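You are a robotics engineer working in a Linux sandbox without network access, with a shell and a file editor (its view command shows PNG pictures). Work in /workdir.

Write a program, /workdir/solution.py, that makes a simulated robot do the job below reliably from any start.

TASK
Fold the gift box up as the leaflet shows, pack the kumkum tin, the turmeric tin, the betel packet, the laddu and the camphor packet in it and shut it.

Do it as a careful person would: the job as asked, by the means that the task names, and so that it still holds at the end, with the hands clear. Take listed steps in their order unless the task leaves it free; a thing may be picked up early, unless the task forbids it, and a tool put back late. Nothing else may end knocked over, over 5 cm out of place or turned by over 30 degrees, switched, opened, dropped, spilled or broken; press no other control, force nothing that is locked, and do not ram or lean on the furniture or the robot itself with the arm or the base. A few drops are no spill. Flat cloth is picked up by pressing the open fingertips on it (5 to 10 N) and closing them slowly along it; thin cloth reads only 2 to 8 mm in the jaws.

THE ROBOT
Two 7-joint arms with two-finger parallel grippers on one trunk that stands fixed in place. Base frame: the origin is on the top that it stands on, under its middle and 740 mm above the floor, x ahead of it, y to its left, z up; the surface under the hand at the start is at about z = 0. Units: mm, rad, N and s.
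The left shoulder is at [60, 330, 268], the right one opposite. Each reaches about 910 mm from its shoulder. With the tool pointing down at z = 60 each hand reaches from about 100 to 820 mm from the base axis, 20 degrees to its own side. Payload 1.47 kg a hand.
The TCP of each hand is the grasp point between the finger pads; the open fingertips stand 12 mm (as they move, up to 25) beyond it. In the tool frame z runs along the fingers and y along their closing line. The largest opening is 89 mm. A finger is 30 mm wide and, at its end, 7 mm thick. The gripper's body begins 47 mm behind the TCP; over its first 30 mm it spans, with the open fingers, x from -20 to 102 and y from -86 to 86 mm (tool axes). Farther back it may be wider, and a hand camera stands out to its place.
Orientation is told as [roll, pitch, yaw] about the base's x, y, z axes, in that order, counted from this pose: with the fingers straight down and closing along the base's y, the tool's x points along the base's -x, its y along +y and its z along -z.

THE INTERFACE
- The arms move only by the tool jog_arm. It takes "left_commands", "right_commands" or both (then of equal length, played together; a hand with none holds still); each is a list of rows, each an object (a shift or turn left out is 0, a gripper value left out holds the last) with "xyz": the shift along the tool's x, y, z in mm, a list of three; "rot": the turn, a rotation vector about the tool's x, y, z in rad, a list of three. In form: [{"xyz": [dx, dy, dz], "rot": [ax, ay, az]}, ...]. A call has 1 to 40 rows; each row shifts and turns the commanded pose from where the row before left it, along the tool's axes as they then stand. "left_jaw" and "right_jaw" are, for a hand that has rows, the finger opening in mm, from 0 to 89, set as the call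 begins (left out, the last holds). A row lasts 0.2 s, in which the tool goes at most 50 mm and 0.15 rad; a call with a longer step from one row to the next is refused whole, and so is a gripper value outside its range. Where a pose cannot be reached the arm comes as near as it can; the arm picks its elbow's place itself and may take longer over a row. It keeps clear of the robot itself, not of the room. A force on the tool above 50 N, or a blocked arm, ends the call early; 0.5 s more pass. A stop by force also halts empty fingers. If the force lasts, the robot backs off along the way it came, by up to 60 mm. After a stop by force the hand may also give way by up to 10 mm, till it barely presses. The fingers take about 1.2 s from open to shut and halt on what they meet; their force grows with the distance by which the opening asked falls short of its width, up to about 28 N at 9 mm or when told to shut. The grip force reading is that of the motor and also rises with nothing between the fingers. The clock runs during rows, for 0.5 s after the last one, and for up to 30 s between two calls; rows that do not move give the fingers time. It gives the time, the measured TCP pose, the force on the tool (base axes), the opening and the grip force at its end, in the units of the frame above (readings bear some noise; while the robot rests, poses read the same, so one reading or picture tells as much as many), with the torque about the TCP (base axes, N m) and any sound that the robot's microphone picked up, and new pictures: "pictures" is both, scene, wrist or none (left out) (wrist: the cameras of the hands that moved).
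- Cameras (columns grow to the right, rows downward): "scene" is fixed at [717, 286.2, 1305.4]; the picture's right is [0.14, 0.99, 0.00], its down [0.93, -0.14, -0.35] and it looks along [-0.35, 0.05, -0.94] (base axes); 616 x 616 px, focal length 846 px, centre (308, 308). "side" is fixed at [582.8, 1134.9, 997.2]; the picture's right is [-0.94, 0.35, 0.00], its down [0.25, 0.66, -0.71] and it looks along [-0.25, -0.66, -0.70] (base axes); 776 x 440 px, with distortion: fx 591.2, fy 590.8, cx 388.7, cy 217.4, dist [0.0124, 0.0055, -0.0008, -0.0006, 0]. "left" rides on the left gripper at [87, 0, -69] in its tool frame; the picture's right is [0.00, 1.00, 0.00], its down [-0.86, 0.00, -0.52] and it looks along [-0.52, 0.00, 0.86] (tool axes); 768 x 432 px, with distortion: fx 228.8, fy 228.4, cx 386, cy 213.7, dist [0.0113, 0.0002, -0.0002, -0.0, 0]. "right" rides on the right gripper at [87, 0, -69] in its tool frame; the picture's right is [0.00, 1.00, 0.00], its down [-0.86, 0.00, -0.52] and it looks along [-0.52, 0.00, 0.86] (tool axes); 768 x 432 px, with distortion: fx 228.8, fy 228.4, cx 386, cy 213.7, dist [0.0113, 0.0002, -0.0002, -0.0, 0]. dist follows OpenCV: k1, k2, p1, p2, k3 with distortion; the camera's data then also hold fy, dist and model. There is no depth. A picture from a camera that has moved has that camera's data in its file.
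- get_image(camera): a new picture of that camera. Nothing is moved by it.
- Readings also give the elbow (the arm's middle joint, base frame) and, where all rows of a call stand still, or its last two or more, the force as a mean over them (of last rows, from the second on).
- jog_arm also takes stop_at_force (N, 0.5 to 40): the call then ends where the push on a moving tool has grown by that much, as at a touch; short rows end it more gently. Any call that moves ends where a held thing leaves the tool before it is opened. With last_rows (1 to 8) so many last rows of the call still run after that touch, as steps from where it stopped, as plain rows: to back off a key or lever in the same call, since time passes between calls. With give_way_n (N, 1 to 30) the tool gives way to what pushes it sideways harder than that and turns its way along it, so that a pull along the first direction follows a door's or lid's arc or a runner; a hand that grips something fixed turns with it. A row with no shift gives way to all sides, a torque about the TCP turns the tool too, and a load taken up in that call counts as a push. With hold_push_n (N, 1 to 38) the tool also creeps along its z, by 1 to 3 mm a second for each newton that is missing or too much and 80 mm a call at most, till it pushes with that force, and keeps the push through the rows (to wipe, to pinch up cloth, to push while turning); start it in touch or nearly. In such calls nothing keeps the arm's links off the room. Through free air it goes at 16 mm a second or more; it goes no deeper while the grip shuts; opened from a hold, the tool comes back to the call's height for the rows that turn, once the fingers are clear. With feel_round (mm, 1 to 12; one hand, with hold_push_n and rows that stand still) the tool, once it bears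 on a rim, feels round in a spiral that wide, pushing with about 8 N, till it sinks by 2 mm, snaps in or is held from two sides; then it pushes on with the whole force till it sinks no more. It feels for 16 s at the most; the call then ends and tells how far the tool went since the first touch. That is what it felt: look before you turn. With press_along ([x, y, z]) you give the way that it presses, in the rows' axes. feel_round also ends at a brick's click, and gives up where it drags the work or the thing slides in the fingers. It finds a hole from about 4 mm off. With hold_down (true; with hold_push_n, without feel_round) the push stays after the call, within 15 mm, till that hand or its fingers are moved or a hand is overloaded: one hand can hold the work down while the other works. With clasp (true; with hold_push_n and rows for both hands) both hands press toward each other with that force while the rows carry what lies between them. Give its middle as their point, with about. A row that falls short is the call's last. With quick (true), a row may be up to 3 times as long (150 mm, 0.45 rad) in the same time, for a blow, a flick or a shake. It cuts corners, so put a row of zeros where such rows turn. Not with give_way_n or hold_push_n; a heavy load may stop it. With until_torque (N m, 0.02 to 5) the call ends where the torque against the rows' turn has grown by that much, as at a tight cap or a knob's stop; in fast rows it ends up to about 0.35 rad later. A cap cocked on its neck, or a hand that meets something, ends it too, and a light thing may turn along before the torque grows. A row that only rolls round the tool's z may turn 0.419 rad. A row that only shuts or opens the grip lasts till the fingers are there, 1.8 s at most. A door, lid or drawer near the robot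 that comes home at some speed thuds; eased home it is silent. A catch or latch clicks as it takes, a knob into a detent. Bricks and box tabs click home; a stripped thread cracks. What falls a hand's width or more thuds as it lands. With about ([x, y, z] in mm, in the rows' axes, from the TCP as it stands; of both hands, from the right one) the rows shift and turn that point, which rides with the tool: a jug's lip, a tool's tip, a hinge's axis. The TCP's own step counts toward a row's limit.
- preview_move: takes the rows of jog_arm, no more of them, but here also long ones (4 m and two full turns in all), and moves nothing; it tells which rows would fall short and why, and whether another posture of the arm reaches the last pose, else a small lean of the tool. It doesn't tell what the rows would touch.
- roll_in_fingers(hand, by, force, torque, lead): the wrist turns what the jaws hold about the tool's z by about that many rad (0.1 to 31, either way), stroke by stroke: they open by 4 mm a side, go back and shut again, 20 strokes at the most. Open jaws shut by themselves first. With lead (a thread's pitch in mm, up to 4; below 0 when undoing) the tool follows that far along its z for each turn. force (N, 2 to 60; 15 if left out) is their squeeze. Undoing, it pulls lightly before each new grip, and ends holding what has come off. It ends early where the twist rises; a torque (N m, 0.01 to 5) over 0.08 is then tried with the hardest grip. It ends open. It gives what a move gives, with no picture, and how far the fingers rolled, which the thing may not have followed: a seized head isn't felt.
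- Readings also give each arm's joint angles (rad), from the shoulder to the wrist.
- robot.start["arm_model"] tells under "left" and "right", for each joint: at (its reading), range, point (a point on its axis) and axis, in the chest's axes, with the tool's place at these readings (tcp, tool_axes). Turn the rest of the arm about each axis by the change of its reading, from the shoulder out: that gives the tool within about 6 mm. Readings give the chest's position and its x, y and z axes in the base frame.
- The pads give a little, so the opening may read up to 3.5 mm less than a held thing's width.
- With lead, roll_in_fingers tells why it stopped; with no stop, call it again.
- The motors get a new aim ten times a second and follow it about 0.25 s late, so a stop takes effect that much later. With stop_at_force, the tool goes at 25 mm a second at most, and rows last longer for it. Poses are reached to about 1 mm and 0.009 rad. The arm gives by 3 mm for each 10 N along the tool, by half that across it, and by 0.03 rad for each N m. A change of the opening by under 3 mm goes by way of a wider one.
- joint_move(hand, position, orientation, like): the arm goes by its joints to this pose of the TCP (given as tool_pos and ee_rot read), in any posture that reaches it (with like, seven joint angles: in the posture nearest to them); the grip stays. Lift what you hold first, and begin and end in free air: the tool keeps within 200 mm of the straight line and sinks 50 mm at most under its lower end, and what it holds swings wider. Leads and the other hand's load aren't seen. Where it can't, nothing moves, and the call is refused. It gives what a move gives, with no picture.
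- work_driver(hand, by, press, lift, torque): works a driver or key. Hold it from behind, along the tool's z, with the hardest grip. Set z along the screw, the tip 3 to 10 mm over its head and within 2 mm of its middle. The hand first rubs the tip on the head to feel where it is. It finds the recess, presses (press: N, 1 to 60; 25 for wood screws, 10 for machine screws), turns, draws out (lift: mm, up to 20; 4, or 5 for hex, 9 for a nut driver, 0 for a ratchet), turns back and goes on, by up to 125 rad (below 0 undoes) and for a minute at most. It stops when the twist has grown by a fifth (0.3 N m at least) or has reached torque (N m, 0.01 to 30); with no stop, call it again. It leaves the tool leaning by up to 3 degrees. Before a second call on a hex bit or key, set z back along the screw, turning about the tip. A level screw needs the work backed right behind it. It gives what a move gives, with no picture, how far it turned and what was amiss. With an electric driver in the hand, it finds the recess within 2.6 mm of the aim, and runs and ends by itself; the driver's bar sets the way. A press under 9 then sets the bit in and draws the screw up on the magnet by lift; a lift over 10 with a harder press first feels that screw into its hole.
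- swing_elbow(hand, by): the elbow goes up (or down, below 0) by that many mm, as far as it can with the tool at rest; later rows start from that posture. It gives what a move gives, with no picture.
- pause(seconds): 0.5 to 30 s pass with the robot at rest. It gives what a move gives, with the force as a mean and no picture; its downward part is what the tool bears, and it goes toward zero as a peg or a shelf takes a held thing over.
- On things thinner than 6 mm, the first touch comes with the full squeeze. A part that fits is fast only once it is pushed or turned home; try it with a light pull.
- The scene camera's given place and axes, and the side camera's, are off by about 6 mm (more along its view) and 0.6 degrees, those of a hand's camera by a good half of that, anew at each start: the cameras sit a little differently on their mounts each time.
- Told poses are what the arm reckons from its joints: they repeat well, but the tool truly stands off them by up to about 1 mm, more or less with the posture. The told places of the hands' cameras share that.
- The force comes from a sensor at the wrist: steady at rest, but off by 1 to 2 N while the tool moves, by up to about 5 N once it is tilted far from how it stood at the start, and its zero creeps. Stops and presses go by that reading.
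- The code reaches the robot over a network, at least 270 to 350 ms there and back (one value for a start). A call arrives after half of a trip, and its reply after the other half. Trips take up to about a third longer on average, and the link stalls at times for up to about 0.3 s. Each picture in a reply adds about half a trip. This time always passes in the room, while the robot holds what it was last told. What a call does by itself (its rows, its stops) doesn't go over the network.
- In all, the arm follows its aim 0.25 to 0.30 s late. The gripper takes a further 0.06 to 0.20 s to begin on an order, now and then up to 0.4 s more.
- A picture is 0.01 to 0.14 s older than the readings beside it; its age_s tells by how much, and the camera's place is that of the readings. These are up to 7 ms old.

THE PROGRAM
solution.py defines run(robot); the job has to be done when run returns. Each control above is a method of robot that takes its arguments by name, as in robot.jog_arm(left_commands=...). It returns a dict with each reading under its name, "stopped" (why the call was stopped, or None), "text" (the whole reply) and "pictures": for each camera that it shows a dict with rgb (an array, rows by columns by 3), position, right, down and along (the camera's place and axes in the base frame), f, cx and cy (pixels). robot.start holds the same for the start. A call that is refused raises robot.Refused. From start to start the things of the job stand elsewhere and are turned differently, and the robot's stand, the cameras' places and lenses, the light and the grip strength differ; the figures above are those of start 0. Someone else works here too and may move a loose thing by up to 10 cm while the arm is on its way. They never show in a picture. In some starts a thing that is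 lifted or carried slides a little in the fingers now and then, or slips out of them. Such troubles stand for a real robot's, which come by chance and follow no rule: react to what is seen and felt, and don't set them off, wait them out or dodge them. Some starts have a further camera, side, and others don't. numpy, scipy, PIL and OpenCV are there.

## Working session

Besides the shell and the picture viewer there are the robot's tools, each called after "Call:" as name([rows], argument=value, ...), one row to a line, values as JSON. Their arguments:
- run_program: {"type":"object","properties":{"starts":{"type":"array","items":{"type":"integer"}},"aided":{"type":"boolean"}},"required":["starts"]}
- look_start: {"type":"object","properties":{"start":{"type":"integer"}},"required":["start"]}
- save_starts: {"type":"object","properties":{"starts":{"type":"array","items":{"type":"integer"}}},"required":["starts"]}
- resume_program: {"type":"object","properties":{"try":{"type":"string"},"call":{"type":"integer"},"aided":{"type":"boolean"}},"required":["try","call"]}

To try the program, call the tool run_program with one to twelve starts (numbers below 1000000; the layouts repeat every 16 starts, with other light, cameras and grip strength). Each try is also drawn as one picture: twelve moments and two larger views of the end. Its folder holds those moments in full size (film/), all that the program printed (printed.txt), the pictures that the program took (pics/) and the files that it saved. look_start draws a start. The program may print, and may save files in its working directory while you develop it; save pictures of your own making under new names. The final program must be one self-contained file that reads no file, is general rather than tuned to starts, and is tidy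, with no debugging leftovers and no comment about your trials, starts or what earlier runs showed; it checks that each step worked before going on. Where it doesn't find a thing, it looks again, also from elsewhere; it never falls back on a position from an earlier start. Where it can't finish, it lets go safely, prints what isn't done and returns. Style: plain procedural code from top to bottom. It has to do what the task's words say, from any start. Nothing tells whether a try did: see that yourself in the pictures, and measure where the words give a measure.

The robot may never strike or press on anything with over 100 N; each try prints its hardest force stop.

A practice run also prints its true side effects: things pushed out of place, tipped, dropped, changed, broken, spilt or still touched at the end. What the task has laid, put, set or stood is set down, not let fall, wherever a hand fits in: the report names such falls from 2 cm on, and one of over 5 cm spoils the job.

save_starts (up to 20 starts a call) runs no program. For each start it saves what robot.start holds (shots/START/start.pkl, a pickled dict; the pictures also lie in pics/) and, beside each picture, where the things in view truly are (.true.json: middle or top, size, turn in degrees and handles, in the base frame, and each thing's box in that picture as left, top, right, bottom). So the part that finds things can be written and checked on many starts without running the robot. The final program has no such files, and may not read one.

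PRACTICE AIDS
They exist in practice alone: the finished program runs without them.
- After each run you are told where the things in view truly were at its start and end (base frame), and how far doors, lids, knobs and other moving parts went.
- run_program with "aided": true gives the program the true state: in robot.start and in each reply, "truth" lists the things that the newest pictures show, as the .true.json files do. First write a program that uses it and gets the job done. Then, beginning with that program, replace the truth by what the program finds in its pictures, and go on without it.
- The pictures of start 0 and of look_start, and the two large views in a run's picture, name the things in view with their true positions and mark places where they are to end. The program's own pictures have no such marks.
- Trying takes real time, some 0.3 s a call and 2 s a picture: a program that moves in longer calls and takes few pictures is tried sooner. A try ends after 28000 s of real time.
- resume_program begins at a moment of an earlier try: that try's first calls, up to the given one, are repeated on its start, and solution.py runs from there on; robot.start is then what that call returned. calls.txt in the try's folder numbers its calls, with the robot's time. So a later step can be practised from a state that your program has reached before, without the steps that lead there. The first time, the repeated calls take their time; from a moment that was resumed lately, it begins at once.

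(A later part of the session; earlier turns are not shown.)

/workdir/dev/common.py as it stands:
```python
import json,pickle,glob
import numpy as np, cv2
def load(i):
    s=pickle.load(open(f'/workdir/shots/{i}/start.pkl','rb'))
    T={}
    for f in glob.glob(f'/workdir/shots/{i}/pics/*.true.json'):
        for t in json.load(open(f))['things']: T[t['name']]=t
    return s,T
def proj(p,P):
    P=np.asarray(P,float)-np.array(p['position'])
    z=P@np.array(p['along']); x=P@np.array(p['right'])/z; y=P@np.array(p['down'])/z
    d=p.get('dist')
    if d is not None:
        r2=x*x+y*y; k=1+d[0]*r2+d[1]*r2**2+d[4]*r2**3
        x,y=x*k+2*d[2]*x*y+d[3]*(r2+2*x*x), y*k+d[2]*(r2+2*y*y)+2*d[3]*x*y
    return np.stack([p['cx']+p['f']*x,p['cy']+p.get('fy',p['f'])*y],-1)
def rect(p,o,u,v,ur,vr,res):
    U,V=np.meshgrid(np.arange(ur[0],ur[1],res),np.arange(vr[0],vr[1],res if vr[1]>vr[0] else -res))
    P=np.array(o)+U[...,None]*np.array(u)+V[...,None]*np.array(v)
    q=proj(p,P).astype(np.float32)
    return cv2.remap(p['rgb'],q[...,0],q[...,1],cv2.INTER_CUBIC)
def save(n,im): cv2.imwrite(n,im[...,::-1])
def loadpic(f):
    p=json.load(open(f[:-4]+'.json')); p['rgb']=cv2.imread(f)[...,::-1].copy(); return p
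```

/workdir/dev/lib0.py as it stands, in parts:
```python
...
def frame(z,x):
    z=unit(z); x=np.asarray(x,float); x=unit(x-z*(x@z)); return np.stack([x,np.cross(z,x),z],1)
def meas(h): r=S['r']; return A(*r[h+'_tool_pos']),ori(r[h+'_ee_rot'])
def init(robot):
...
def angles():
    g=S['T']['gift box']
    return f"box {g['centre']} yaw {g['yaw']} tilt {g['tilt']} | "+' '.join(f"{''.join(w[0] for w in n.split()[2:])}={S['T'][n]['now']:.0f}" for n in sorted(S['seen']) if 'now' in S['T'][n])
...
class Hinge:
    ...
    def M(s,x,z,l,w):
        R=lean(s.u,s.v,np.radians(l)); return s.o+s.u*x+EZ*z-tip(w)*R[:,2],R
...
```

View /tmp/m.png

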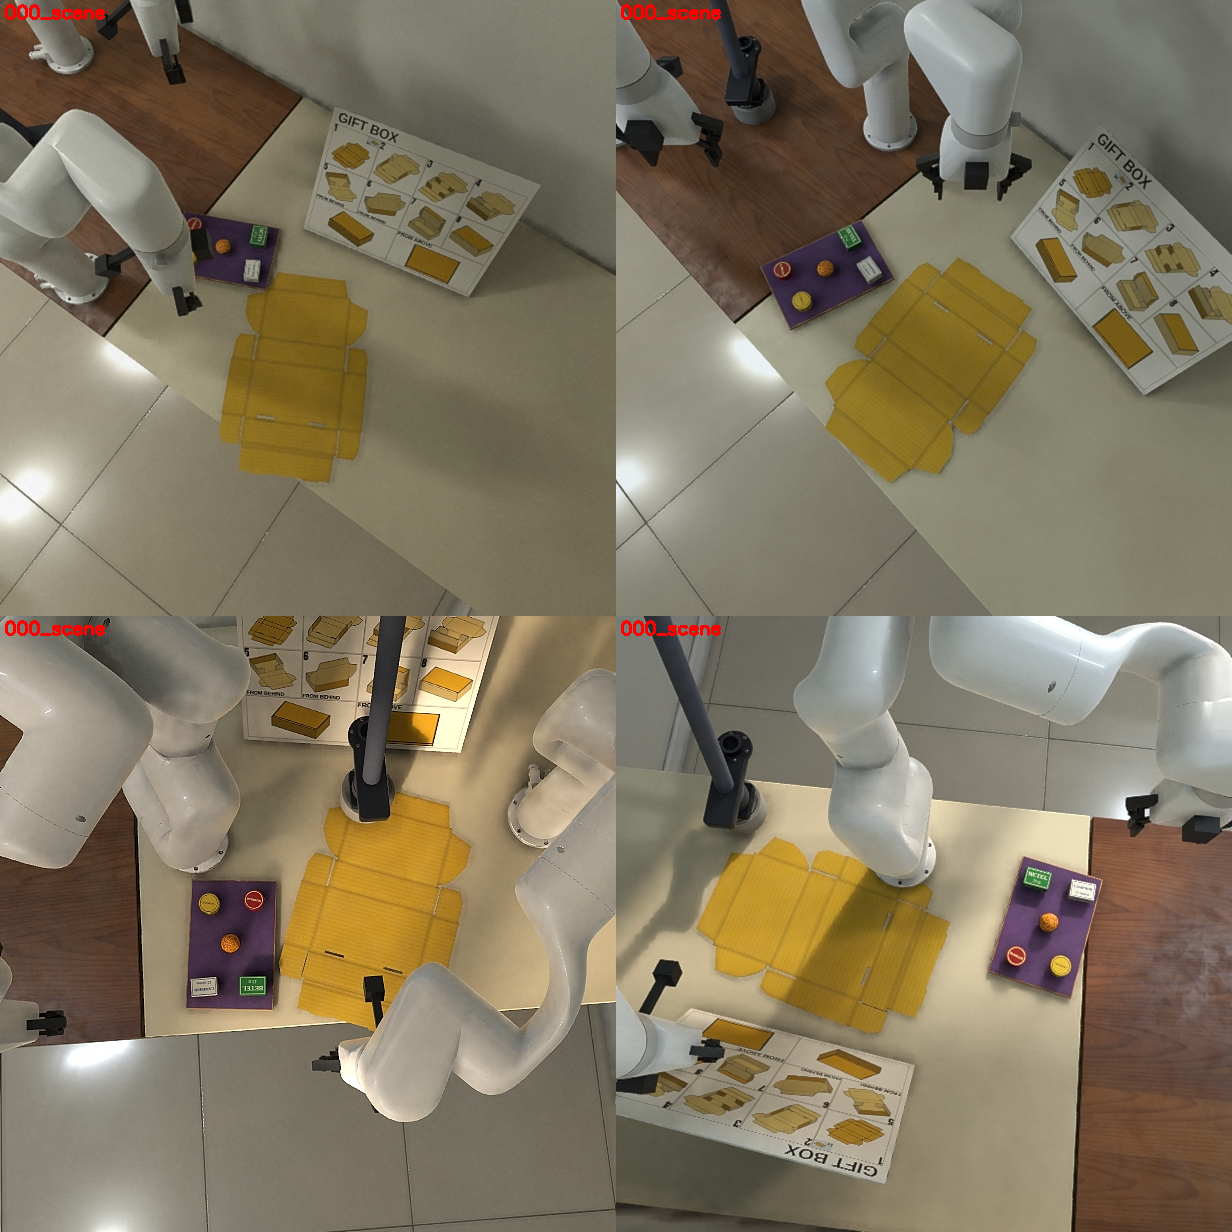

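```bash
cd /workdir; cat > /tmp/c.py <<'E'
import sys; sys.path.insert(0,'dev')
from common import *
import matplotlib; matplotlib.use('Agg')
E
python3 /tmp/c.py 2>&1 | tail -1; cat > /tmp/c.py <<'E'
import sys; sys.path.insert(0,'dev')
from common import *
from collections import defaultdict
D=defaultdict(list); rng=np.random.default_rng(0)
for i in range(32):
    s,_=load(i)
    for cam,p in s['pictures'].items():
        T={t['name']:t for t in json.load(open(f'shots/{i}/pics/000_{cam}.true.json'))['things']}
        im=cv2.GaussianBlur(p['rgb'],(0,0),0.7).astype(float)+4
        def add(n,P):
            q=np.round(proj(p,P)).astype(int); ok=(q>=0).all(1)&(q[:,0]<im.shape[1])&(q[:,1]<im.shape[0])
            if ok.sum()>len(P)*0.8:
                c=np.median(im[q[ok,1],q[ok,0]],0); D[n].append((np.log(c[0]/c[1]),np.log(c[1]/c[2]),c.max(),i,cam))
        for n,t in T.items():
            c=np.array(t['centre'])
            if n=='gift box': add(n,c+rng.uniform(-1,1,(50,3))*[50,50,0])
            elif n=='purple felt board': add(n,c+rng.uniform(-1,1,(80,3))*[55,55,0]+[0,0,4])
            elif not n.startswith('gift'): add(n,c+rng.uniform(-1,1,(80,3))*[12,12,0]+[0,0,10])
for n,v in D.items():
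    a=np.array([x[:3] for x in v]); print(n,len(a),'lnR/G',np.percentile(a[:,0],[3,10,50,90,97]).round(2),'lnG/B',np.percentile(a[:,1],[3,10,50,90,97]).round(2),'max',np.percentile(a[:,2],[3,50,97]).round())
H=np.zeros((500,500))
for i in range(32):
    s,_=load(i)
    for cam,p in s['pictures'].items():
        im=cv2.GaussianBlur(p['rgb'],(0,0),0.7).astype(float)+4; m=im.max(2)>35
        a=np.log(im[...,0]/im[...,1])[m]; b=np.log(im[...,1]/im[...,2])[m]
        H+=np.histogram2d(b,a,bins=500,range=[[-1.5,3.5],[-2,3]])[0]
im=cv2.applyColorMap((np.log1p(H)/np.log1p(H).max()*255).astype(np.uint8),cv2.COLORMAP_JET)
for k in range(0,500,50): im[k,::4]=255; im[::4,k]=255
cv2.line(im,(200,0),(200,500),(255,255,255)); cv2.line(im,(0,150),(500,150),(255,255,255))
cv2.imwrite('/tmp/h.png',cv2.resize(im,None,fx=1.5,fy=1.5))
E
python3 /tmp/c.py
```

```text
ModuleNotFoundError: No module named 'matplotlib'Traceback (most recent call last):
  File "/tmp/c.py", line 15, in <module>
    c=np.array(t['centre'])
               ~^^^^^^^^^^
KeyError: 'centre'
```

View /tmp/h.png

```text
The path /tmp/h.png does not exist. Please provide a valid path.
```

```bash
cd /workdir; sed -i "s/c=np.array(t\['centre'\])/c=np.array(t.get('centre',[0,0,0]))/" /tmp/c.py; python3 /tmp/c.py
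```

```text
gift box 94 lnR/G [0.15 0.19 0.24 0.3  0.31] lnG/B [1.05 1.08 1.16 1.27 1.31] max [ 93. 140. 200.]
kumkum tin 114 lnR/G [0.23 0.44 0.73 0.98 1.14] lnG/B [-0.23 -0.12  0.18  0.3   0.35] max [ 74. 128. 193.]
turmeric tin 112 lnR/G [0.06 0.13 0.18 0.23 0.25] lnG/B [0.1  0.52 1.01 1.22 1.27] max [ 69. 166. 243.]
betel packet 120 lnR/G [-0.56 -0.52 -0.41 -0.2   0.05] lnG/B [0.08 0.27 0.45 0.56 0.63] max [ 71. 108. 185.]
laddu 115 lnR/G [0.17 0.42 0.49 0.55 0.57] lnG/B [-0.12  0.28  0.84  1.11  1.17] max [ 71. 146. 210.]
camphor packet 116 lnR/G [-0.05 -0.03  0.02  0.06  0.09] lnG/B [-0.02  0.    0.08  0.13  0.15] max [123. 164. 231.]
purple felt board 89 lnR/G [0.21 0.24 0.3  0.36 0.4 ] lnG/B [-0.44 -0.43 -0.35 -0.28 -0.23] max [ 49.  74. 109.]
```

View /tmp/h.png

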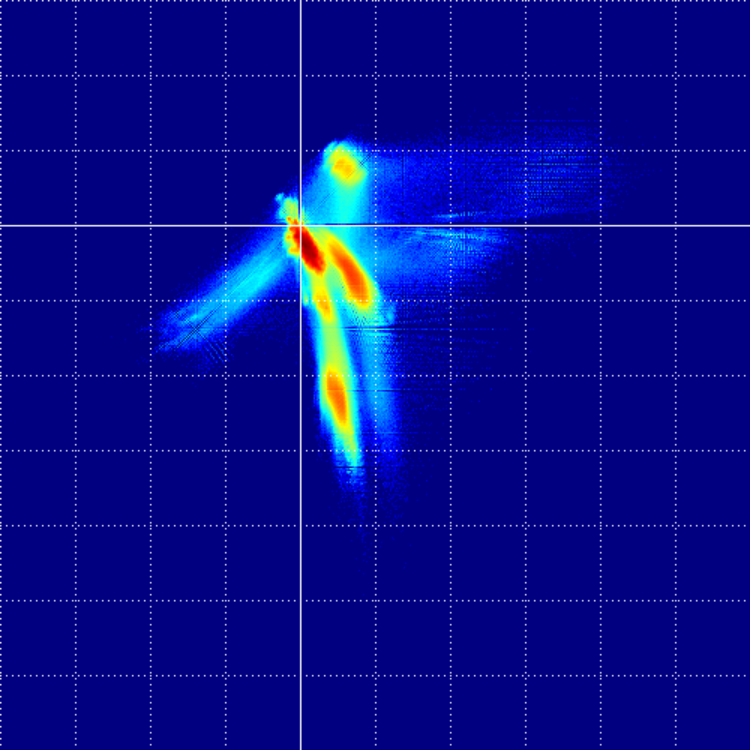

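```bash
cd /workdir; cat > /tmp/c.py <<'E'
import sys; sys.path.insert(0,'dev')
from common import *
ims=[]
for i,cam in ((6,'scene'),(22,'scene'),(4,'scene'),(20,'scene'),(6,'side'),(22,'side')):
    s,T=load(i); L=T['gift box leaflet']; a=np.radians(L['yaw']); u=np.array([np.cos(a),np.sin(a),0]); v=np.array([-u[1],u[0],0]); up=v*0.574+np.array([0,0,0.819])
    if cam not in s['pictures']: continue
    im=rect(s['pictures'][cam],np.array(L['centre']),u,up,(-250,250),(200,-200),1.0)
    for k in range(0,500,50): im[::4,k]=(255,0,0)
    for k in range(0,400,50): im[k,::4]=(255,0,0)
    ims.append(im)
while len(ims)<6: ims.append(ims[0]*0)
save('/tmp/m.png',np.vstack([np.hstack(ims[:3]),np.hstack(ims[3:6])]))
E
python3 /tmp/c.py
```

```text
(no output)
```

View /tmp/m.png

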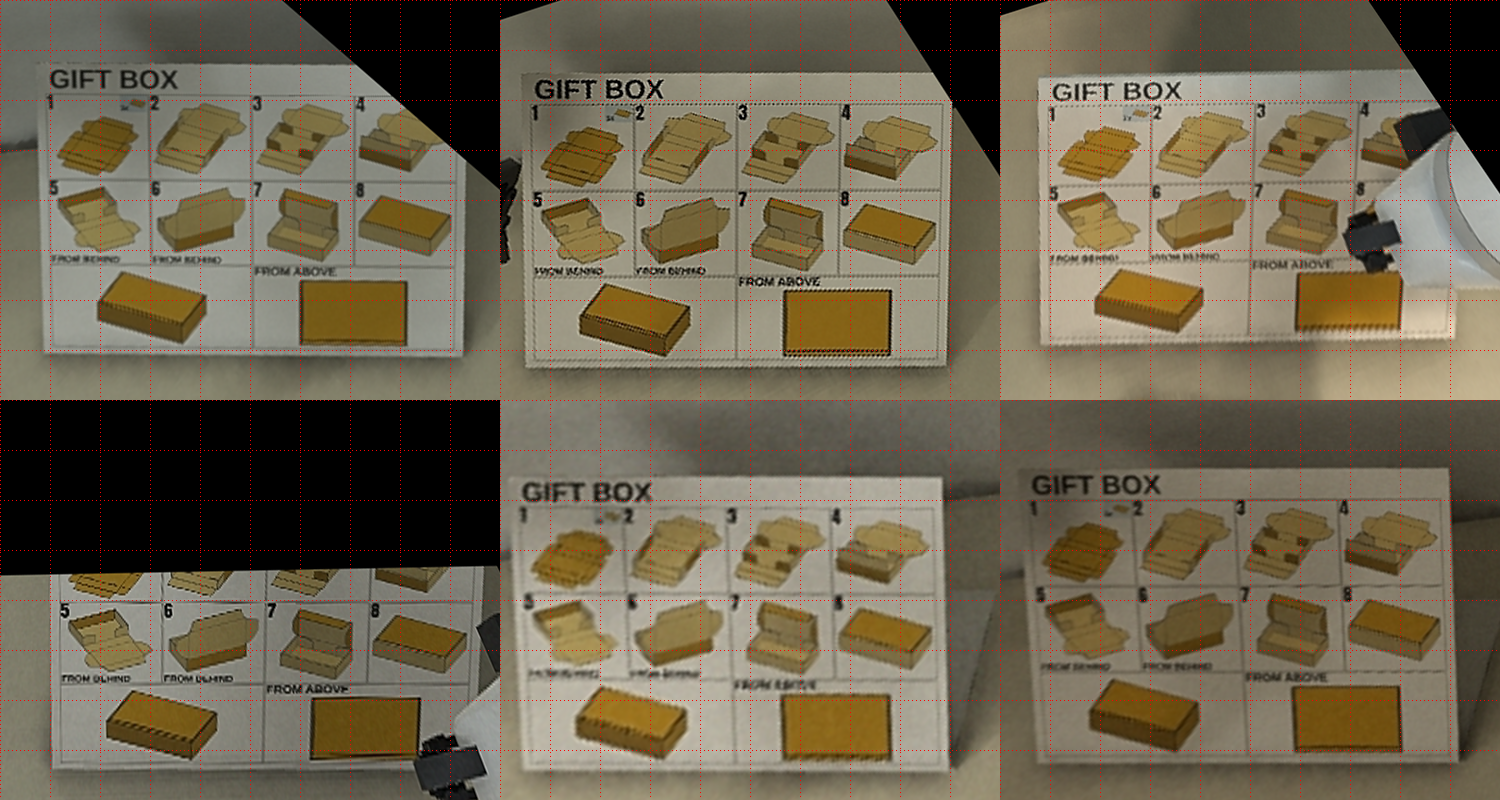

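```bash
mkdir -p /workdir/src; cd /workdir; cat > src/a_base.py <<'E'
"""Folds the mailer gift box, packs the five gifts into it and shuts it.

Lengths are in mm and angles in degrees. Poses are 4 x 4 matrices. The box frame has its origin
under the middle of the box floor, with y toward the lid and z up.
"""
from types import SimpleNamespace

import cv2
import numpy as np
from scipy.sparse import coo_matrix
from scipy.sparse.csgraph import dijkstra
from scipy.spatial import ConvexHull
from scipy.spatial.transform import Rotation

HANDS = ("left", "right")
OTHER = {"left": "right", "right": "left"}
X, Y, Z = np.eye(3)

job = SimpleNamespace()  # the robot, its readings and all that has been seen so far


class Stuck(Exception):
    """A step could not be done."""


# ---------------------------------------------------------------- geometry

def sin(angle):
    return np.sin(np.radians(angle))


def cos(angle):
    return np.cos(np.radians(angle))


def wrap(angle):
    return (angle + 180) % 360 - 180


def unit(vector):
    return vector / (np.linalg.norm(vector, axis=-1, keepdims=True) + 1e-9)


def dot(a, b):
    return (a * b).sum(-1)


def heading(vector):
    return np.degrees(np.arctan2(vector[..., 1], vector[..., 0]))


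def shift(vector):
    pose = np.eye(4)
    pose[:3, 3] = vector
    return pose


def turn(axis, angle, point=(0, 0, 0)):
    """The motion that turns by angle about the line through point along axis."""
    pose = np.eye(4)
    pose[:3, :3] = Rotation.from_rotvec(np.radians(angle) * unit(np.array(axis, float))).as_matrix()
    pose[:3, 3] = point - pose[:3, :3] @ point
    return pose


def placed(spots):
    """The poses of things that stand on the table at (x, y, yaw)."""
    spots = np.asarray(spots, float)
    poses = np.tile(np.eye(4), spots.shape[:-1] + (1, 1))
    poses[..., 0, 0] = poses[..., 1, 1] = cos(spots[..., 2])
    poses[..., 1, 0] = sin(spots[..., 2])
    poses[..., 0, 1] = -poses[..., 1, 0]
    poses[..., :2, 3] = spots[..., :2]
    return poses


def carried(poses, points):
    """Points (n x 3) of a thing's own frame, taken to each of its poses."""
    return np.asarray(points, float) @ np.swapaxes(poses[..., :3, :3], -1, -2) + poses[..., None, :3, 3]


def lattice(*ranges):
    return np.stack(np.meshgrid(*ranges, indexing="ij"), -1).reshape(-1, len(ranges)).astype(float)


def rectangle(x0, x1, y0, y1):
    return [(x0, y0), (x1, y0), (x1, y1), (x0, y1)]


def mirrored(half):
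    """The outline that a right half makes with its mirror image."""
    return list(half) + [(-x, y) for x, y in half[::-1]]


def rim(outline, spacing, z=0):
    """Points along an outline, and the direction of the outline at each."""
    corners = np.array([(x, y, z) for x, y in outline], float)
    points, directions = [], []
    for a, b in zip(corners, np.roll(corners, -1, 0)):
        count = int(np.linalg.norm(b - a) / spacing + 0.5)
        points += [a + (b - a) * (k + 0.5) / count for k in range(count)]
        directions += [unit(b - a)] * count
    return np.array(points), np.array(directions)


# ---------------------------------------------------------------- the things

SIDE_X, WALL_Y, WALL_H, CARD = 101.6, 64.0, 51.4, 3.0
LID_Y, FLAP_Y, END_Y, WING_X = 115.0, 233.0, 275.0, 97.0

# Each panel of the blank: its parent, a point of its hinge, the way it points from there, its outline.
PANELS = {
    "floor": (None, None, None, rectangle(-SIDE_X, SIDE_X, -WALL_Y, WALL_Y)),
    "front": ("floor", (0, -WALL_Y), (0, -1), rectangle(-100, 100, -115, -WALL_Y)),
    "top": ("front", (0, -115), (0, -1), rectangle(-99, 99, -122, -115)),
    "inner": ("top", (0, -122), (0, -1), rectangle(-97, 97, -171, -122)),
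    "back": ("floor", (0, WALL_Y), (0, 1), rectangle(-100, 100, WALL_Y, LID_Y)),
    "lid": ("back", (0, LID_Y), (0, 1), rectangle(-WING_X, WING_X, LID_Y, FLAP_Y)),
    "flap": ("lid", (0, FLAP_Y), (0, 1), mirrored([(91, FLAP_Y), (81, END_Y)])),
}
for s in (1, -1):
    PANELS["side", s] = ("floor", (s * SIDE_X, 0), (s, 0), rectangle(s * SIDE_X, s * 153, -61, 61))
    PANELS["wing", s] = ("lid", (s * WING_X, 0), (s, 0), [(s * x, y) for x, y in (
        (WING_X, 118), (115, 128), (130, 146), (140, 170), (140, 209), (WING_X, 226))])
    for t in (1, -1):
        PANELS["ear", s, t] = (("side", s), (0, t * 61), (0, t), [(s * x, t * y) for x, y in (
            (104, 61), (151, 61), (151, 100), (143, 118), (104, 118))])
HINGES = list(PANELS)[1:]
RIMS = {name: rim(panel[3], 10, CARD / 2) for name, panel in PANELS.items()}

BOARD = rectangle(-80, 80, -120, 120)
BOARD_TOP = 9.0
LEAFLET_WIDTH, LEAFLET_DEPTH, LEAFLET_HEIGHT, LEAFLET_TILT = 420.0, 193.0, 265.0, 30.0


def panel_poses(folds):
    """Where each panel is in the box frame when the hinges stand at these angles."""
    poses = {"floor": np.eye(4)}
    for name in HINGES:
        parent, (x, y), (dx, dy), _ = PANELS[name]
        poses[name] = poses[parent] @ turn((dy, -dx, 0), folds[name], (x, y, CARD / 2))
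    return poses


def panel_corners(folds):
    return [carried(pose, [(x, y, CARD / 2) for x, y in PANELS[name][3]])
            for name, pose in panel_poses(folds).items()]


E
cat > src/b_vision.py <<'E'
# ---------------------------------------------------------------- pictures

CAMERAS = ("scene", "left", "right")
MOUNT_SPREAD = np.repeat([5.0, 0.5, 3.0, 0.3, 3.0, 0.3], 3)  # each camera's shift and turn on its mount


def prepared(name, picture):
    """Adds the colour measures that do not depend on brightness to a picture."""
    rgb = cv2.GaussianBlur(picture["rgb"].astype(np.float32), (0, 0), 0.7) + 6
    red, green = np.log(rgb[..., 0] / rgb[..., 1]), np.log(rgb[..., 1] / rgb[..., 2])
    return dict(picture, name=name, red=red, green=green, yellow=green - np.abs(red), light=rgb.max(2))


def take(name):
    return prepared(name, job.robot.get_image(camera=name)["pictures"][name])


def camera(picture, mounts=None):
    """The place and the axes of a picture's camera, corrected for how it sits on its mount."""
    at = 6 * CAMERAS.index(picture["name"])
    mount = (job.mounts if mounts is None else mounts)[at:at + 6]
    axes = np.stack([picture["right"], picture["down"], picture["along"]], 1)
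    return picture["position"] + axes @ mount[:3], axes @ Rotation.from_rotvec(np.radians(mount[3:])).as_matrix()


def project(picture, points, mounts=None):
    position, axes = camera(picture, mounts)
    local = (points - position) @ axes
    flat = local[..., :2] / np.maximum(local[..., 2:], 5)
    flat = flat * lens(picture, flat)
    return flat * (picture["f"], picture.get("fy", picture["f"])) + (picture["cx"], picture["cy"])


def lens(picture, flat):
    k1, k2 = picture.get("dist", (0, 0))[:2]
    square = np.minimum(dot(flat, flat), 4)[..., None]
    return 1 + k1 * square + k2 * square ** 2


def unproject(picture, pixels, z):
    """The points at height z that these pixels show."""
    position, axes = camera(picture)
    flat = (np.asarray(pixels, float) - (picture["cx"], picture["cy"])) / (picture["f"], picture.get("fy", picture["f"]))
    flat = flat / lens(picture, flat / lens(picture, flat))
    rays = flat @ axes[:, :2].T + axes[:, 2]
    return position + rays * ((z - position[2]) / np.minimum(rays[..., 2], -1e-3))[..., None]


def sample(image, pixels, outside=0.0):
    """The image's values at an n x m x 2 array of pixels."""
    parts = [cv2.remap(image, np.clip(part, -9, 9999).astype(np.float32), None, cv2.INTER_LINEAR, borderValue=outside)
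             for part in np.array_split(pixels, len(pixels) // 30000 + 1)]
    return np.concatenate(parts)


def blobs(mask, least):
    """The middles of a mask's patches, largest first."""
    _, _, stats, middles = cv2.connectedComponentsWithStats(mask.astype(np.uint8))
    areas = stats[1:, cv2.CC_STAT_AREA]
    return middles[1:][[k for k in np.argsort(-areas) if areas[k] >= least]]


def match(pictures, images, points, weights, spots, steps):
    """Of the spots (x, y, yaw), refined by steps, the one where weighted points best meet the images."""
    for step in (None, *steps):
        if step is not None:
            spots = (spots[np.argsort(-score)[:4], None] + lattice(*[range(-2, 3)] * 3) * step).reshape(-1, 3)
        world = carried(placed(spots), points)
        score = sum(sample(image, project(picture, world)) @ weights for picture, image in zip(pictures, images))
    return spots[score.argmax()], score.max()


def balanced(inside, outside):
    """Points that should and should not show a colour, weighted so that a full match scores 1."""
    weights = [1 / len(inside)] * len(inside) + [-1 / len(outside)] * len(outside)
    return np.concatenate([inside, outside]), np.array(weights)


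# ---------------------------------------------------------------- finding the box

def search_box(pictures, folds):
    """A rough spot of the box, searched about the largest yellow patches."""
    images = [(picture["yellow"] > 0.55).astype(np.float32) for picture in pictures]
    corners = panel_corners(folds)
    inside = np.concatenate([0.8 * panel + 0.2 * panel.mean(0) for panel in corners] + [[panel.mean(0) for panel in corners]])
    shadow = np.zeros((700, 700), np.uint8)
    for panel in corners:
        cv2.fillPoly(shadow, [np.int32(panel[:, :2] + 350)], 1)
    border = cv2.findContours(cv2.dilate(shadow, np.ones((33, 33))), cv2.RETR_EXTERNAL, cv2.CHAIN_APPROX_NONE)[0][0]
    outside = np.pad(border[::28, 0] - 350.0, ((0, 0), (0, 1)))
    middles = np.concatenate([unproject(picture, blobs(image, 1000)[:2], 20) for picture, image in zip(pictures, images)])
    if len(middles) == 0:
        return None
    spots = (middles[:, None] * (1, 1, 0) + lattice(range(-140, 141, 20), range(-140, 141, 20), range(0, 360, 10)))
    spots = np.unique(np.round(spots.reshape(-1, 3) / (20, 20, 10)), axis=0) * (20, 20, 10)
    return match(pictures, images, *balanced(inside, outside), spots, [(7, 7, 3), (2, 2, 1)])[0]


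def box_rims(state):
    """The rims of all panels in the base frame: points, points 1 mm along, and points on the card's face."""
    poses = panel_poses(dict(zip(HINGES, state[3:])))
    rims = [[carried(poses[name], points + offset) for offset in (0, along, Z * CARD / 2)]
            for name, (points, along) in RIMS.items()]
    return carried(placed(state[:3]), np.concatenate(rims, 1))


def box_edges(picture, state, mounts, reach):
    """Follows the box's expected silhouette and finds the yellow edge within reach pixels of it.

    Gives the rim points found, their outward normals, where along these they belong, and how many were sought.
    """
    pixels, ahead, face = project(picture, box_rims(state), mounts)
    normals = unit(ahead - pixels)[:, ::-1] * (1, -1)
    covered = np.zeros(picture["yellow"].shape, np.float32)
    for panel in panel_corners(dict(zip(HINGES, state[3:]))):
        outline = project(picture, carried(placed(state[:3]), panel), mounts)
        cv2.fillPoly(covered, [np.int32(np.clip(outline, -9999, 9999) * 8)], 1, shift=3)
    beside = sample(covered, pixels[:, None] + normals[:, None] * [[-7], [-3], [3], [7]], 0.5)
    outward = np.sign(beside[:, :2].sum(1) - beside[:, 2:].sum(1))
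    sought = np.flatnonzero(np.abs(beside[:, :2].sum(1) - beside[:, 2:].sum(1)) > 1.9)
    if len(sought) == 0:
        return sought, np.zeros((0, 2)), np.zeros(0), 0
    normals = (normals * outward[:, None])[sought]
    thickness = np.abs(dot((face - pixels)[sought], normals))
    steps = np.arange(-reach - 3, reach + 4)
    lines = pixels[sought, None] + normals[:, None] * (thickness[:, None] + steps)[..., None]
    yellow = np.clip(sample(picture["yellow"], lines), 0.1, 0.8)
    drop = yellow[:, :-6] + yellow[:, 1:-5] - yellow[:, 5:-1] - yellow[:, 6:]
    best = (drop - 0.01 * np.abs(steps[3:-3])).argmax(1)
    window = np.take_along_axis(yellow, best[:, None] + np.arange(7), 1)
    inner, outer = window[:, 0], window[:, 6]
    edge = steps[best] + ((window[:, 1:6] - outer[:, None]).sum(1) / np.maximum(inner - outer, 0.1)) + 0.5
    lit = np.take_along_axis(sample(picture["light"], lines), best[:, None] + 6, 1)[:, 0] > 32
    found = (inner > 0.55) & (inner - outer > 0.3) & lit
    goals = dot(pixels[sought], normals) + edge
    return sought[found], normals[found], goals[found], len(sought)


def fit_box(pictures, spot, folds):
    """Fits the box's spot, its hinge angles and the cameras' mounts to the yellow edges in the pictures."""
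    expected = np.concatenate([spot, [folds[name] for name in HINGES], job.mounts])
    spread = np.array([40, 40, 20] + [8 if folds[name] > 5 else 1 for name in HINGES])
    size = len(spread)
    prior = np.zeros((len(expected),) * 2)
    prior[:size, :size] = np.diag(spread ** -2.0)
    prior[size:, size:] = job.mount_weight
    values = expected.copy()
    for reach in (14, 14, 9, 6, 4, 3, 3):
        edges = [box_edges(picture, values[:size], values[size:], reach) for picture in pictures]

        def misses(trial):
            points = box_rims(trial[:size])[0]
            return np.concatenate([dot(project(picture, points[index], trial[size:]), normals) - goals
                                   for picture, (index, normals, goals, _) in zip(pictures, edges)])

        miss = misses(values)
        slopes = np.stack([(misses(values + step) - miss) / 0.05 for step in 0.05 * np.eye(len(values))], 1)
        change = np.zeros(len(values))
        for _ in range(4):
            trust = 1 / (1 + ((miss + slopes @ change) / (0.25 * reach)) ** 2) ** 2 / (0.7 * reach) ** 2
            weight = slopes.T @ (slopes * trust[:, None]) + prior
            change = np.linalg.solve(weight, prior @ (expected - values) - slopes.T @ (trust * miss))
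        values += change
    doubt = np.linalg.inv(weight)
    hits = np.sum(np.abs(miss + slopes @ change) < 1.2)
    return SimpleNamespace(
        spot=values[:3], folds=dict(zip(HINGES, values[3:size])), mounts=values[size:],
        mount_weight=np.linalg.inv(doubt[size:, size:]), doubt=np.sqrt(np.diag(doubt))[:size],
        hits=hits, share=hits / max(sum(edge[3] for edge in edges), 1))


# ---------------------------------------------------------------- finding the leaflet and the board

def on_leaflet(cells):
    """Points of the leaning sheet, given across it and up it from its foot, in the leaflet's frame."""
    return np.array([(u, t * sin(LEAFLET_TILT) - LEAFLET_DEPTH / 2, t * cos(LEAFLET_TILT) + 4) for u, t in cells])


def find_leaflet(pictures):
    """The leaflet's spot, by its two rows of four yellow drawings above a row of two."""
    drawings = [(u, t) for u in (-153, -51, 51, 153) for t in (130, 214)] + [(-102, 45), (102, 45)]
    inside = on_leaflet([(u + du, t + dt) for u, t in drawings for du, dt in ((-20, -6), (20, 6), (0, 14), (0, -14))])
    outside = on_leaflet([(u, t) for u in (-204, -102, 0, 102, 204) for t in (90, 130, 172, 214, 256)]
                         + [(u, t) for u in (-153, -51, 51, 153) for t in (90, 172, 270)]
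                         + [(u, 45) for u in (-185, -20, 20, 185)])
    images = [np.clip((picture["yellow"] - 0.15) / 0.25, 0, 1) for picture in pictures]
    spots = []
    for picture in pictures:
        middles = blobs((picture["yellow"] > 0.33) & (picture["light"] > 40), 150)[:14]
        for drawing in on_leaflet(drawings):
            for yaw in range(0, 360, 5):
                spots.append((unproject(picture, middles, drawing[2]) - carried(turn(Z, yaw), [drawing])) * (1, 1, 0) + Z * yaw)
    spots = np.concatenate(spots)
    if len(spots) == 0:
        return None, 0
    return match(pictures, images, *balanced(inside, outside), spots, [(6, 6, 2), (2, 2, 1)])


def purple(picture):
    return (picture["green"] < -0.15) & (picture["red"] > 0.08) & (picture["red"] < 0.55)


def find_board(pictures):
    images = [purple(picture).astype(np.float32) for picture in pictures]
    middles = np.concatenate([unproject(picture, blobs(image, 300)[:1], BOARD_TOP) for picture, image in zip(pictures, images)])
    if len(middles) == 0:
        return None, 0
    spots = middles[:, None] * (1, 1, 0) + lattice(range(-80, 81, 16), range(-80, 81, 16), range(0, 180, 10))
    inside = np.concatenate([rim(rectangle(-80 + k, 80 - k, -120 + k, 120 - k), 20, BOARD_TOP)[0] for k in (6, 30)])
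    outside = rim(rectangle(-88, 88, -128, 128), 20, BOARD_TOP)[0]
    return match(pictures, images, *balanced(inside, outside), spots.reshape(-1, 3), [(5, 5, 3), (2, 2, 1)])


E
cat > /tmp/t1.py <<'E'
import sys,time; sys.path.insert(0,'dev')
from common import load
exec(open('src/a_base.py').read()+open('src/b_vision.py').read())
np.set_printoptions(precision=1,suppress=True,linewidth=200)
for i in map(int,sys.argv[1:]):
    s,T=load(i); T={**load((i+16)%32)[1],**T}
    job.mounts=np.zeros(18); job.mount_weight=np.diag(MOUNT_SPREAD**-2.)
    P=[prepared(n,s['pictures'][n]) for n in CAMERAS]; folds=dict.fromkeys(HINGES,0.)
    def err(sp,n,m=360):
        if n not in T or sp is None: return sp
        return np.append(sp[:2]-T[n]['centre'][:2],(sp[2]-T[n]['yaw']+m/2)%m-m/2)
    t=time.time(); sp=search_box(P,folds); t1=time.time(); f=fit_box(P,sp,folds); t2=time.time()
    job.mounts=f.mounts
    l,ls=find_leaflet(P); t3=time.time(); b,bs=find_board(P)
    print(i,err(sp,'gift box'),err(f.spot,'gift box'),f.doubt[:3],f.hits,'%.2f'%f.share,'| leaf',err(l,'gift box leaflet'),'%.2f'%ls,'| board',err(b,'purple felt board',180),'%.2f'%bs,'t %.1f %.1f %.1f'%(t1-t,t2-t1,t3-t2))
E
python3 /tmp/t1.py $(seq 0 31)
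```

```text
0 [ 72. -78. 179.] [  74.3  -76.  -179.5] [2.8 3.1 0.5] 79 0.30 | leaf [ 6.6 -5.3  2. ] 1.80 | board [ 2.4 -0.3  0. ] 1.73 t 1.2 0.2 0.7
1 [ 0. -2.  0.] [-1.9  1.6 -0.3] [2.5 2.7 0.3] 201 0.68 | leaf [ 2.4 -2.8  0. ] 2.08 | board [0.9 2.  0. ] 1.97 t 1.2 0.2 0.8
2 [100.  19. 179.] [102.   23.6 179.9] [3.2 4.  0.6] 84 0.34 | leaf [6.7 0.4 0. ] 2.11 | board [264.  353.8  17. ] 1.32 t 1.3 0.4 1.0
3 [  19.  100. -178.] [  25.8   97.2 -180. ] [3.2 3.1 0.5] 123 0.32 | leaf [ 821.1 -335.6  327. ] 1.56 | board [-9.  1.  0.] 1.91 t 1.3 0.4 1.0
4 [1. 3. 0.] [ 0.4 -1.   0.3] [2.8 2.7 0.3] 214 0.72 | leaf [7.1 2.  0. ] 2.08 | board [ 2.6 -1.6  0. ] 1.38 t 2.2 0.4 1.3
5 [-6.  9.  1.] [-2.6  6.4 -0.1] [2.6 4.  0.4] 146 0.57 | leaf [-198.8 -227.2   83. ] 0.52 | board [1.5 7.9 1. ] 1.26 t 1.5 0.4 0.5
6 [ 1. -2.  0.] [ 2.2  2.4 -0.3] [2.6 2.7 0.3] 356 0.82 | leaf [2.7 5.2 0. ] 1.73 | board [0.5 0.1 1. ] 2.25 t 1.7 0.2 0.7
7 [ 109.   -7. -180.] [108.2  -7.9 179.7] [2.8 3.9 0.5] 56 0.26 | leaf [ 9.1 -2.8 -1. ] 1.70 | board [ 3.4 -0.6  0. ] 1.58 t 1.7 0.2 0.7
8 [ 78. -57. 179.] [ 74.8 -60.9 176.2] [3.  3.  0.4] 93 0.30 | leaf [8.5 0.9 2. ] 1.84 | board [-2.5  5.8  0. ] 1.62 t 1.5 0.3 0.9
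9 [ 1. -4.  0.] [ 1.5 -0.1 -0.1] [2.7 2.8 0.3] 170 0.69 | leaf [-207.7   -0.1   83. ] 0.77 | board [-0.2 -0.5  0. ] 1.47 t 1.6 0.2 0.4
10 [1. 2. 0.] [ 3.  -1.2 -0.4] [2.7 2.7 0.3] 334 0.87 | leaf [ 842.4 -334.4  317. ] 1.44 | board [ 0.3 -0.5  0. ] 2.18 t 1.7 0.4 0.8
11 [ -4. -12.   0.] [-1.2 -0.7  0. ] [3.2 4.  0.5] 121 0.65 | leaf [-224.8  -92.   134. ] 0.73 | board [ 1.6 -0.7  0. ] 2.30 t 1.4 0.3 0.6
12 [  82.  -51. -179.] [ 85.6 -54.2 179.9] [2.8 3.  0.4] 85 0.29 | leaf [10.1  3.5  0. ] 1.84 | board [577.3 459.3   2. ] 1.77 t 1.1 0.2 1.0
13 [-110.   23.  179.] [-107.6   24.2  176.7] [3.2 2.9 0.5] 64 0.21 | leaf [-4.6  3.5 -1. ] 1.72 | board [-11.6   4.1   0. ] 1.72 t 1.3 0.3 0.8
14 [-6. -5.  3.] [-0.5 -2.4  0.2] [2.8 2.8 0.3] 207 0.66 | leaf [-190.2 -132.5   84. ] 0.62 | board [-0.7 -3.6  0. ] 1.52 t 1.3 0.3 0.5
15 [-4. -2.  1.] [4.8 3.4 0.3] [2.7 2.5 0.3] 253 0.73 | leaf [-149.7 -276.1   90. ] 0.62 | board [ 304.5 -533.5   77. ] 1.87 t 1.4 0.3 0.6
16 [  85.  -72. -180.] [  81.2  -72.9 -179.5] [2.9 3.  0.5] 81 0.29 | leaf [ 8.3 -4.6 -1. ] 1.75 | board [ 1.8 -1.8  0. ] 2.08 t 2.1 0.4 1.0
17 [-7. -3.  0.] [-2.1 -2.3 -0.1] [2.7 2.5 0.3] 230 0.75 | leaf [ 3.4 -5.3 -2. ] 2.04 | board [-0.  -0.5  0. ] 1.94 t 1.7 0.2 0.9
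18 [ 96.  20. 179.] [101.8  26.2 179.8] [3.1 3.8 0.6] 79 0.31 | leaf [6.7 1.7 1. ] 1.90 | board [257.6 357.8  17. ] 1.29 t 1.2 0.4 1.0
19 [  30.   86. -180.] [  35.1   95.3 -179.9] [2.9 3.  0.4] 108 0.28 | leaf [ 827.4 -336.1  327. ] 1.43 | board [ 2.6 -3.1  1. ] 2.07 t 2.0 0.4 0.8
20 [-12.  -4.   0.] [-0.2 -2.5  0.1] [2.9 2.8 0.3] 243 0.73 | leaf [ 5.4 -0.7  1. ] 2.04 | board [ 2.3 -4.4  0. ] 1.56 t 1.3 0.4 1.2
21 [-8. -6. -1.] [-5.4 -4.6 -0.2] [3.  3.4 0.3] 184 0.63 | leaf [-212.  -226.6   82. ] 0.60 | board [-3.4 -8.2  0. ] 1.62 t 1.7 0.3 0.7
22 [ 5. -2. -1.] [ 3.9  1.  -0.2] [2.6 2.6 0.3] 331 0.79 | leaf [0.1 2.3 0. ] 1.85 | board [ 4.  -0.3  1. ] 2.12 t 1.8 0.4 1.1
23 [102.  -9. 179.] [102.4 -15.5 179.5] [2.8 3.7 0.5] 78 0.32 | leaf [ 3.  -3.4  1. ] 1.77 | board [-1.1 -6.6  0. ] 1.94 t 2.0 0.4 1.0
24 [ 84. -71. 175.] [ 81.2 -68.6 175.6] [2.9 3.  0.4] 72 0.26 | leaf [ 9.  -3.4  0. ] 1.80 | board [-1.  -1.6 -1. ] 1.77 t 1.7 0.4 1.0
25 [-9.  4.  4.] [-4.  -3.4  0.3] [2.7 3.3 0.4] 138 0.60 | leaf [-218.6   -7.    84. ] 0.77 | board [-5.  -4.3  2. ] 1.24 t 1.5 0.4 0.6
26 [ 1. -2. -1.] [ 3.2 -4.8 -0.5] [2.8 2.9 0.3] 294 0.78 | leaf [ 839.  -337.6  317. ] 1.72 | board [ 3.3 -1.4  0. ] 1.98 t 2.1 0.4 0.7
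27 [-6.  1.  0.] [-1.2  0.6 -0.6] [3.8 4.7 0.5] 92 0.53 | leaf [-237.9  -81.6  130. ] 0.85 | board [-0.7 -1.9  0. ] 2.03 t 1.4 0.4 0.6
28 [  82.  -72. -179.] [ 80.4 -72.3 180. ] [2.8 2.8 0.4] 65 0.21 | leaf [11.9 -6.9 -1. ] 2.32 | board [579.2 452.2   2. ] 1.81 t 1.9 0.3 1.0
29 [-9. -1. -1.] [-3.2 -3.5 -0.2] [2.6 2.3 0.3] 229 0.83 | leaf [ 5.4 -3.8 -2. ] 1.84 | board [-2.1 -3.3  0. ] 1.97 t 2.0 0.4 1.2
30 [-2. -6.  0.] [1.9 0.2 0. ] [3.1 3.  0.4] 187 0.66 | leaf [ 219.  -128.4   28. ] 0.61 | board [ 1.4 -0.4 -1. ] 1.46 t 0.8 0.3 0.5
31 [-2.  4.  1.] [-0.6  1.5  0.6] [2.8 2.6 0.3] 243 0.69 | leaf [-154.1 -274.3   93. ] 0.69 | board [ 301.2 -535.5   77. ] 1.81 t 1.8 0.4 0.6
```

```bash
cd /workdir; python3 - <<'E'
import re
s=open('src/b_vision.py').read()
s=s.replace("t * sin(LEAFLET_TILT) - LEAFLET_DEPTH / 2,","t * sin(LEAFLET_TILT) - 90,")
open('src/b_vision.py','w').write(s)
E
cat > /tmp/t2.py <<'E'
import sys,time,pickle; sys.path.insert(0,'dev')
from common import load,save
exec(open('src/a_base.py').read()+open('src/b_vision.py').read())
ims=[]; M={}
for i in range(16):
    acc=0;wt=0; LL=[];BB=[]
    for j in (i,i+16):
        s,T=load(j); job.mounts=np.zeros(18); job.mount_weight=np.diag(MOUNT_SPREAD**-2.)
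        P=[prepared(n,s['pictures'][n]) for n in CAMERAS]; folds=dict.fromkeys(HINGES,0.)
        g=T['gift box']; sp=np.array([*g['centre'][:2],g['yaw']]); job.mounts=fit_box(P,sp,folds).mounts
        LL.append(find_leaflet(P)); BB.append(find_board(P))
        if j==i:
            G=lattice(np.arange(1100,-600,-4),np.arange(1000,-1000,-5)*0.8*1.25,[0]).reshape(425,400,3)
            G=lattice(np.arange(1100,-600,-5),np.arange(1000,-1000,-5),[0]).reshape(340,400,3)
            im=np.zeros((340,400,3),np.float32)
            pics=[dict(s['pictures']['side'],name='scene')] if 'side' in s['pictures'] else []
            for p in P[1:]+pics+P[:1]:
                q=project(p,G,job.mounts*(p is not (pics or [0])[0])); ok=sample(np.ones(p['rgb'].shape[:2],np.float32),q)>0.99
                c=sample(p['rgb'],q); im[ok]=c[ok]
    l=max(LL,key=lambda a:a[1])[0] if i!=14 else LL[0][0]; b=max(BB,key=lambda a:a[1])[0]
    M[i]=dict(box=sp,leaflet=l,board=b,start={h:s[h+'_tool_pos'] for h in HANDS})
    im=np.uint8(np.clip(im*1.25,0,255))
    def px(p): return np.int32(np.stack([(1000-p[...,1])/5,(1100-p[...,0])/5],-1))
    cv2.polylines(im,[px(carried(placed(l),[(x,y,0) for x,y in rectangle(-210,210,-96,96)]))],True,(255,0,0))
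    cv2.polylines(im,[px(carried(placed(l),[(-1200,100,0),(1200,100,0)]))],True,(255,0,255))
    for c,r in(((60,330),13),((60,-330),13),((0,0),10)): cv2.circle(im,tuple(px(np.array(c)).tolist()),r,(0,0,255))
    cv2.putText(im,str(i),(5,20),0,0.7,(255,0,0),2); ims.append(im)
pickle.dump(M,open('dev/layouts.pkl','wb'))
save('/tmp/m.png',np.vstack([np.hstack(ims[k:k+4]) for k in range(0,16,4)]))
for i in M: print(i,M[i]['leaflet'].round(),end='; ')
E
python3 /tmp/t2.py
```

```text
0 [454. -33. 229.]; 1 [455.  -6. 231.]; 2 [546.   4. 271.]; 3 [ 821. -343.  326.]; 4 [517. 178. 262.]; 5 [-205. -227.   82.]; 6 [463. 800.  36.]; 7 [547. -75. 269.]; 8 [536.  39. 224.]; 9 [-203.   -1.   84.]; 10 [ 835. -343.  317.]; 11 [-222.  -81.  133.]; 12 [508.   8. 226.]; 13 [476.  37. 231.]; 14 [-184. -133.   84.]; 15 [-148. -274.   93.]; 
```

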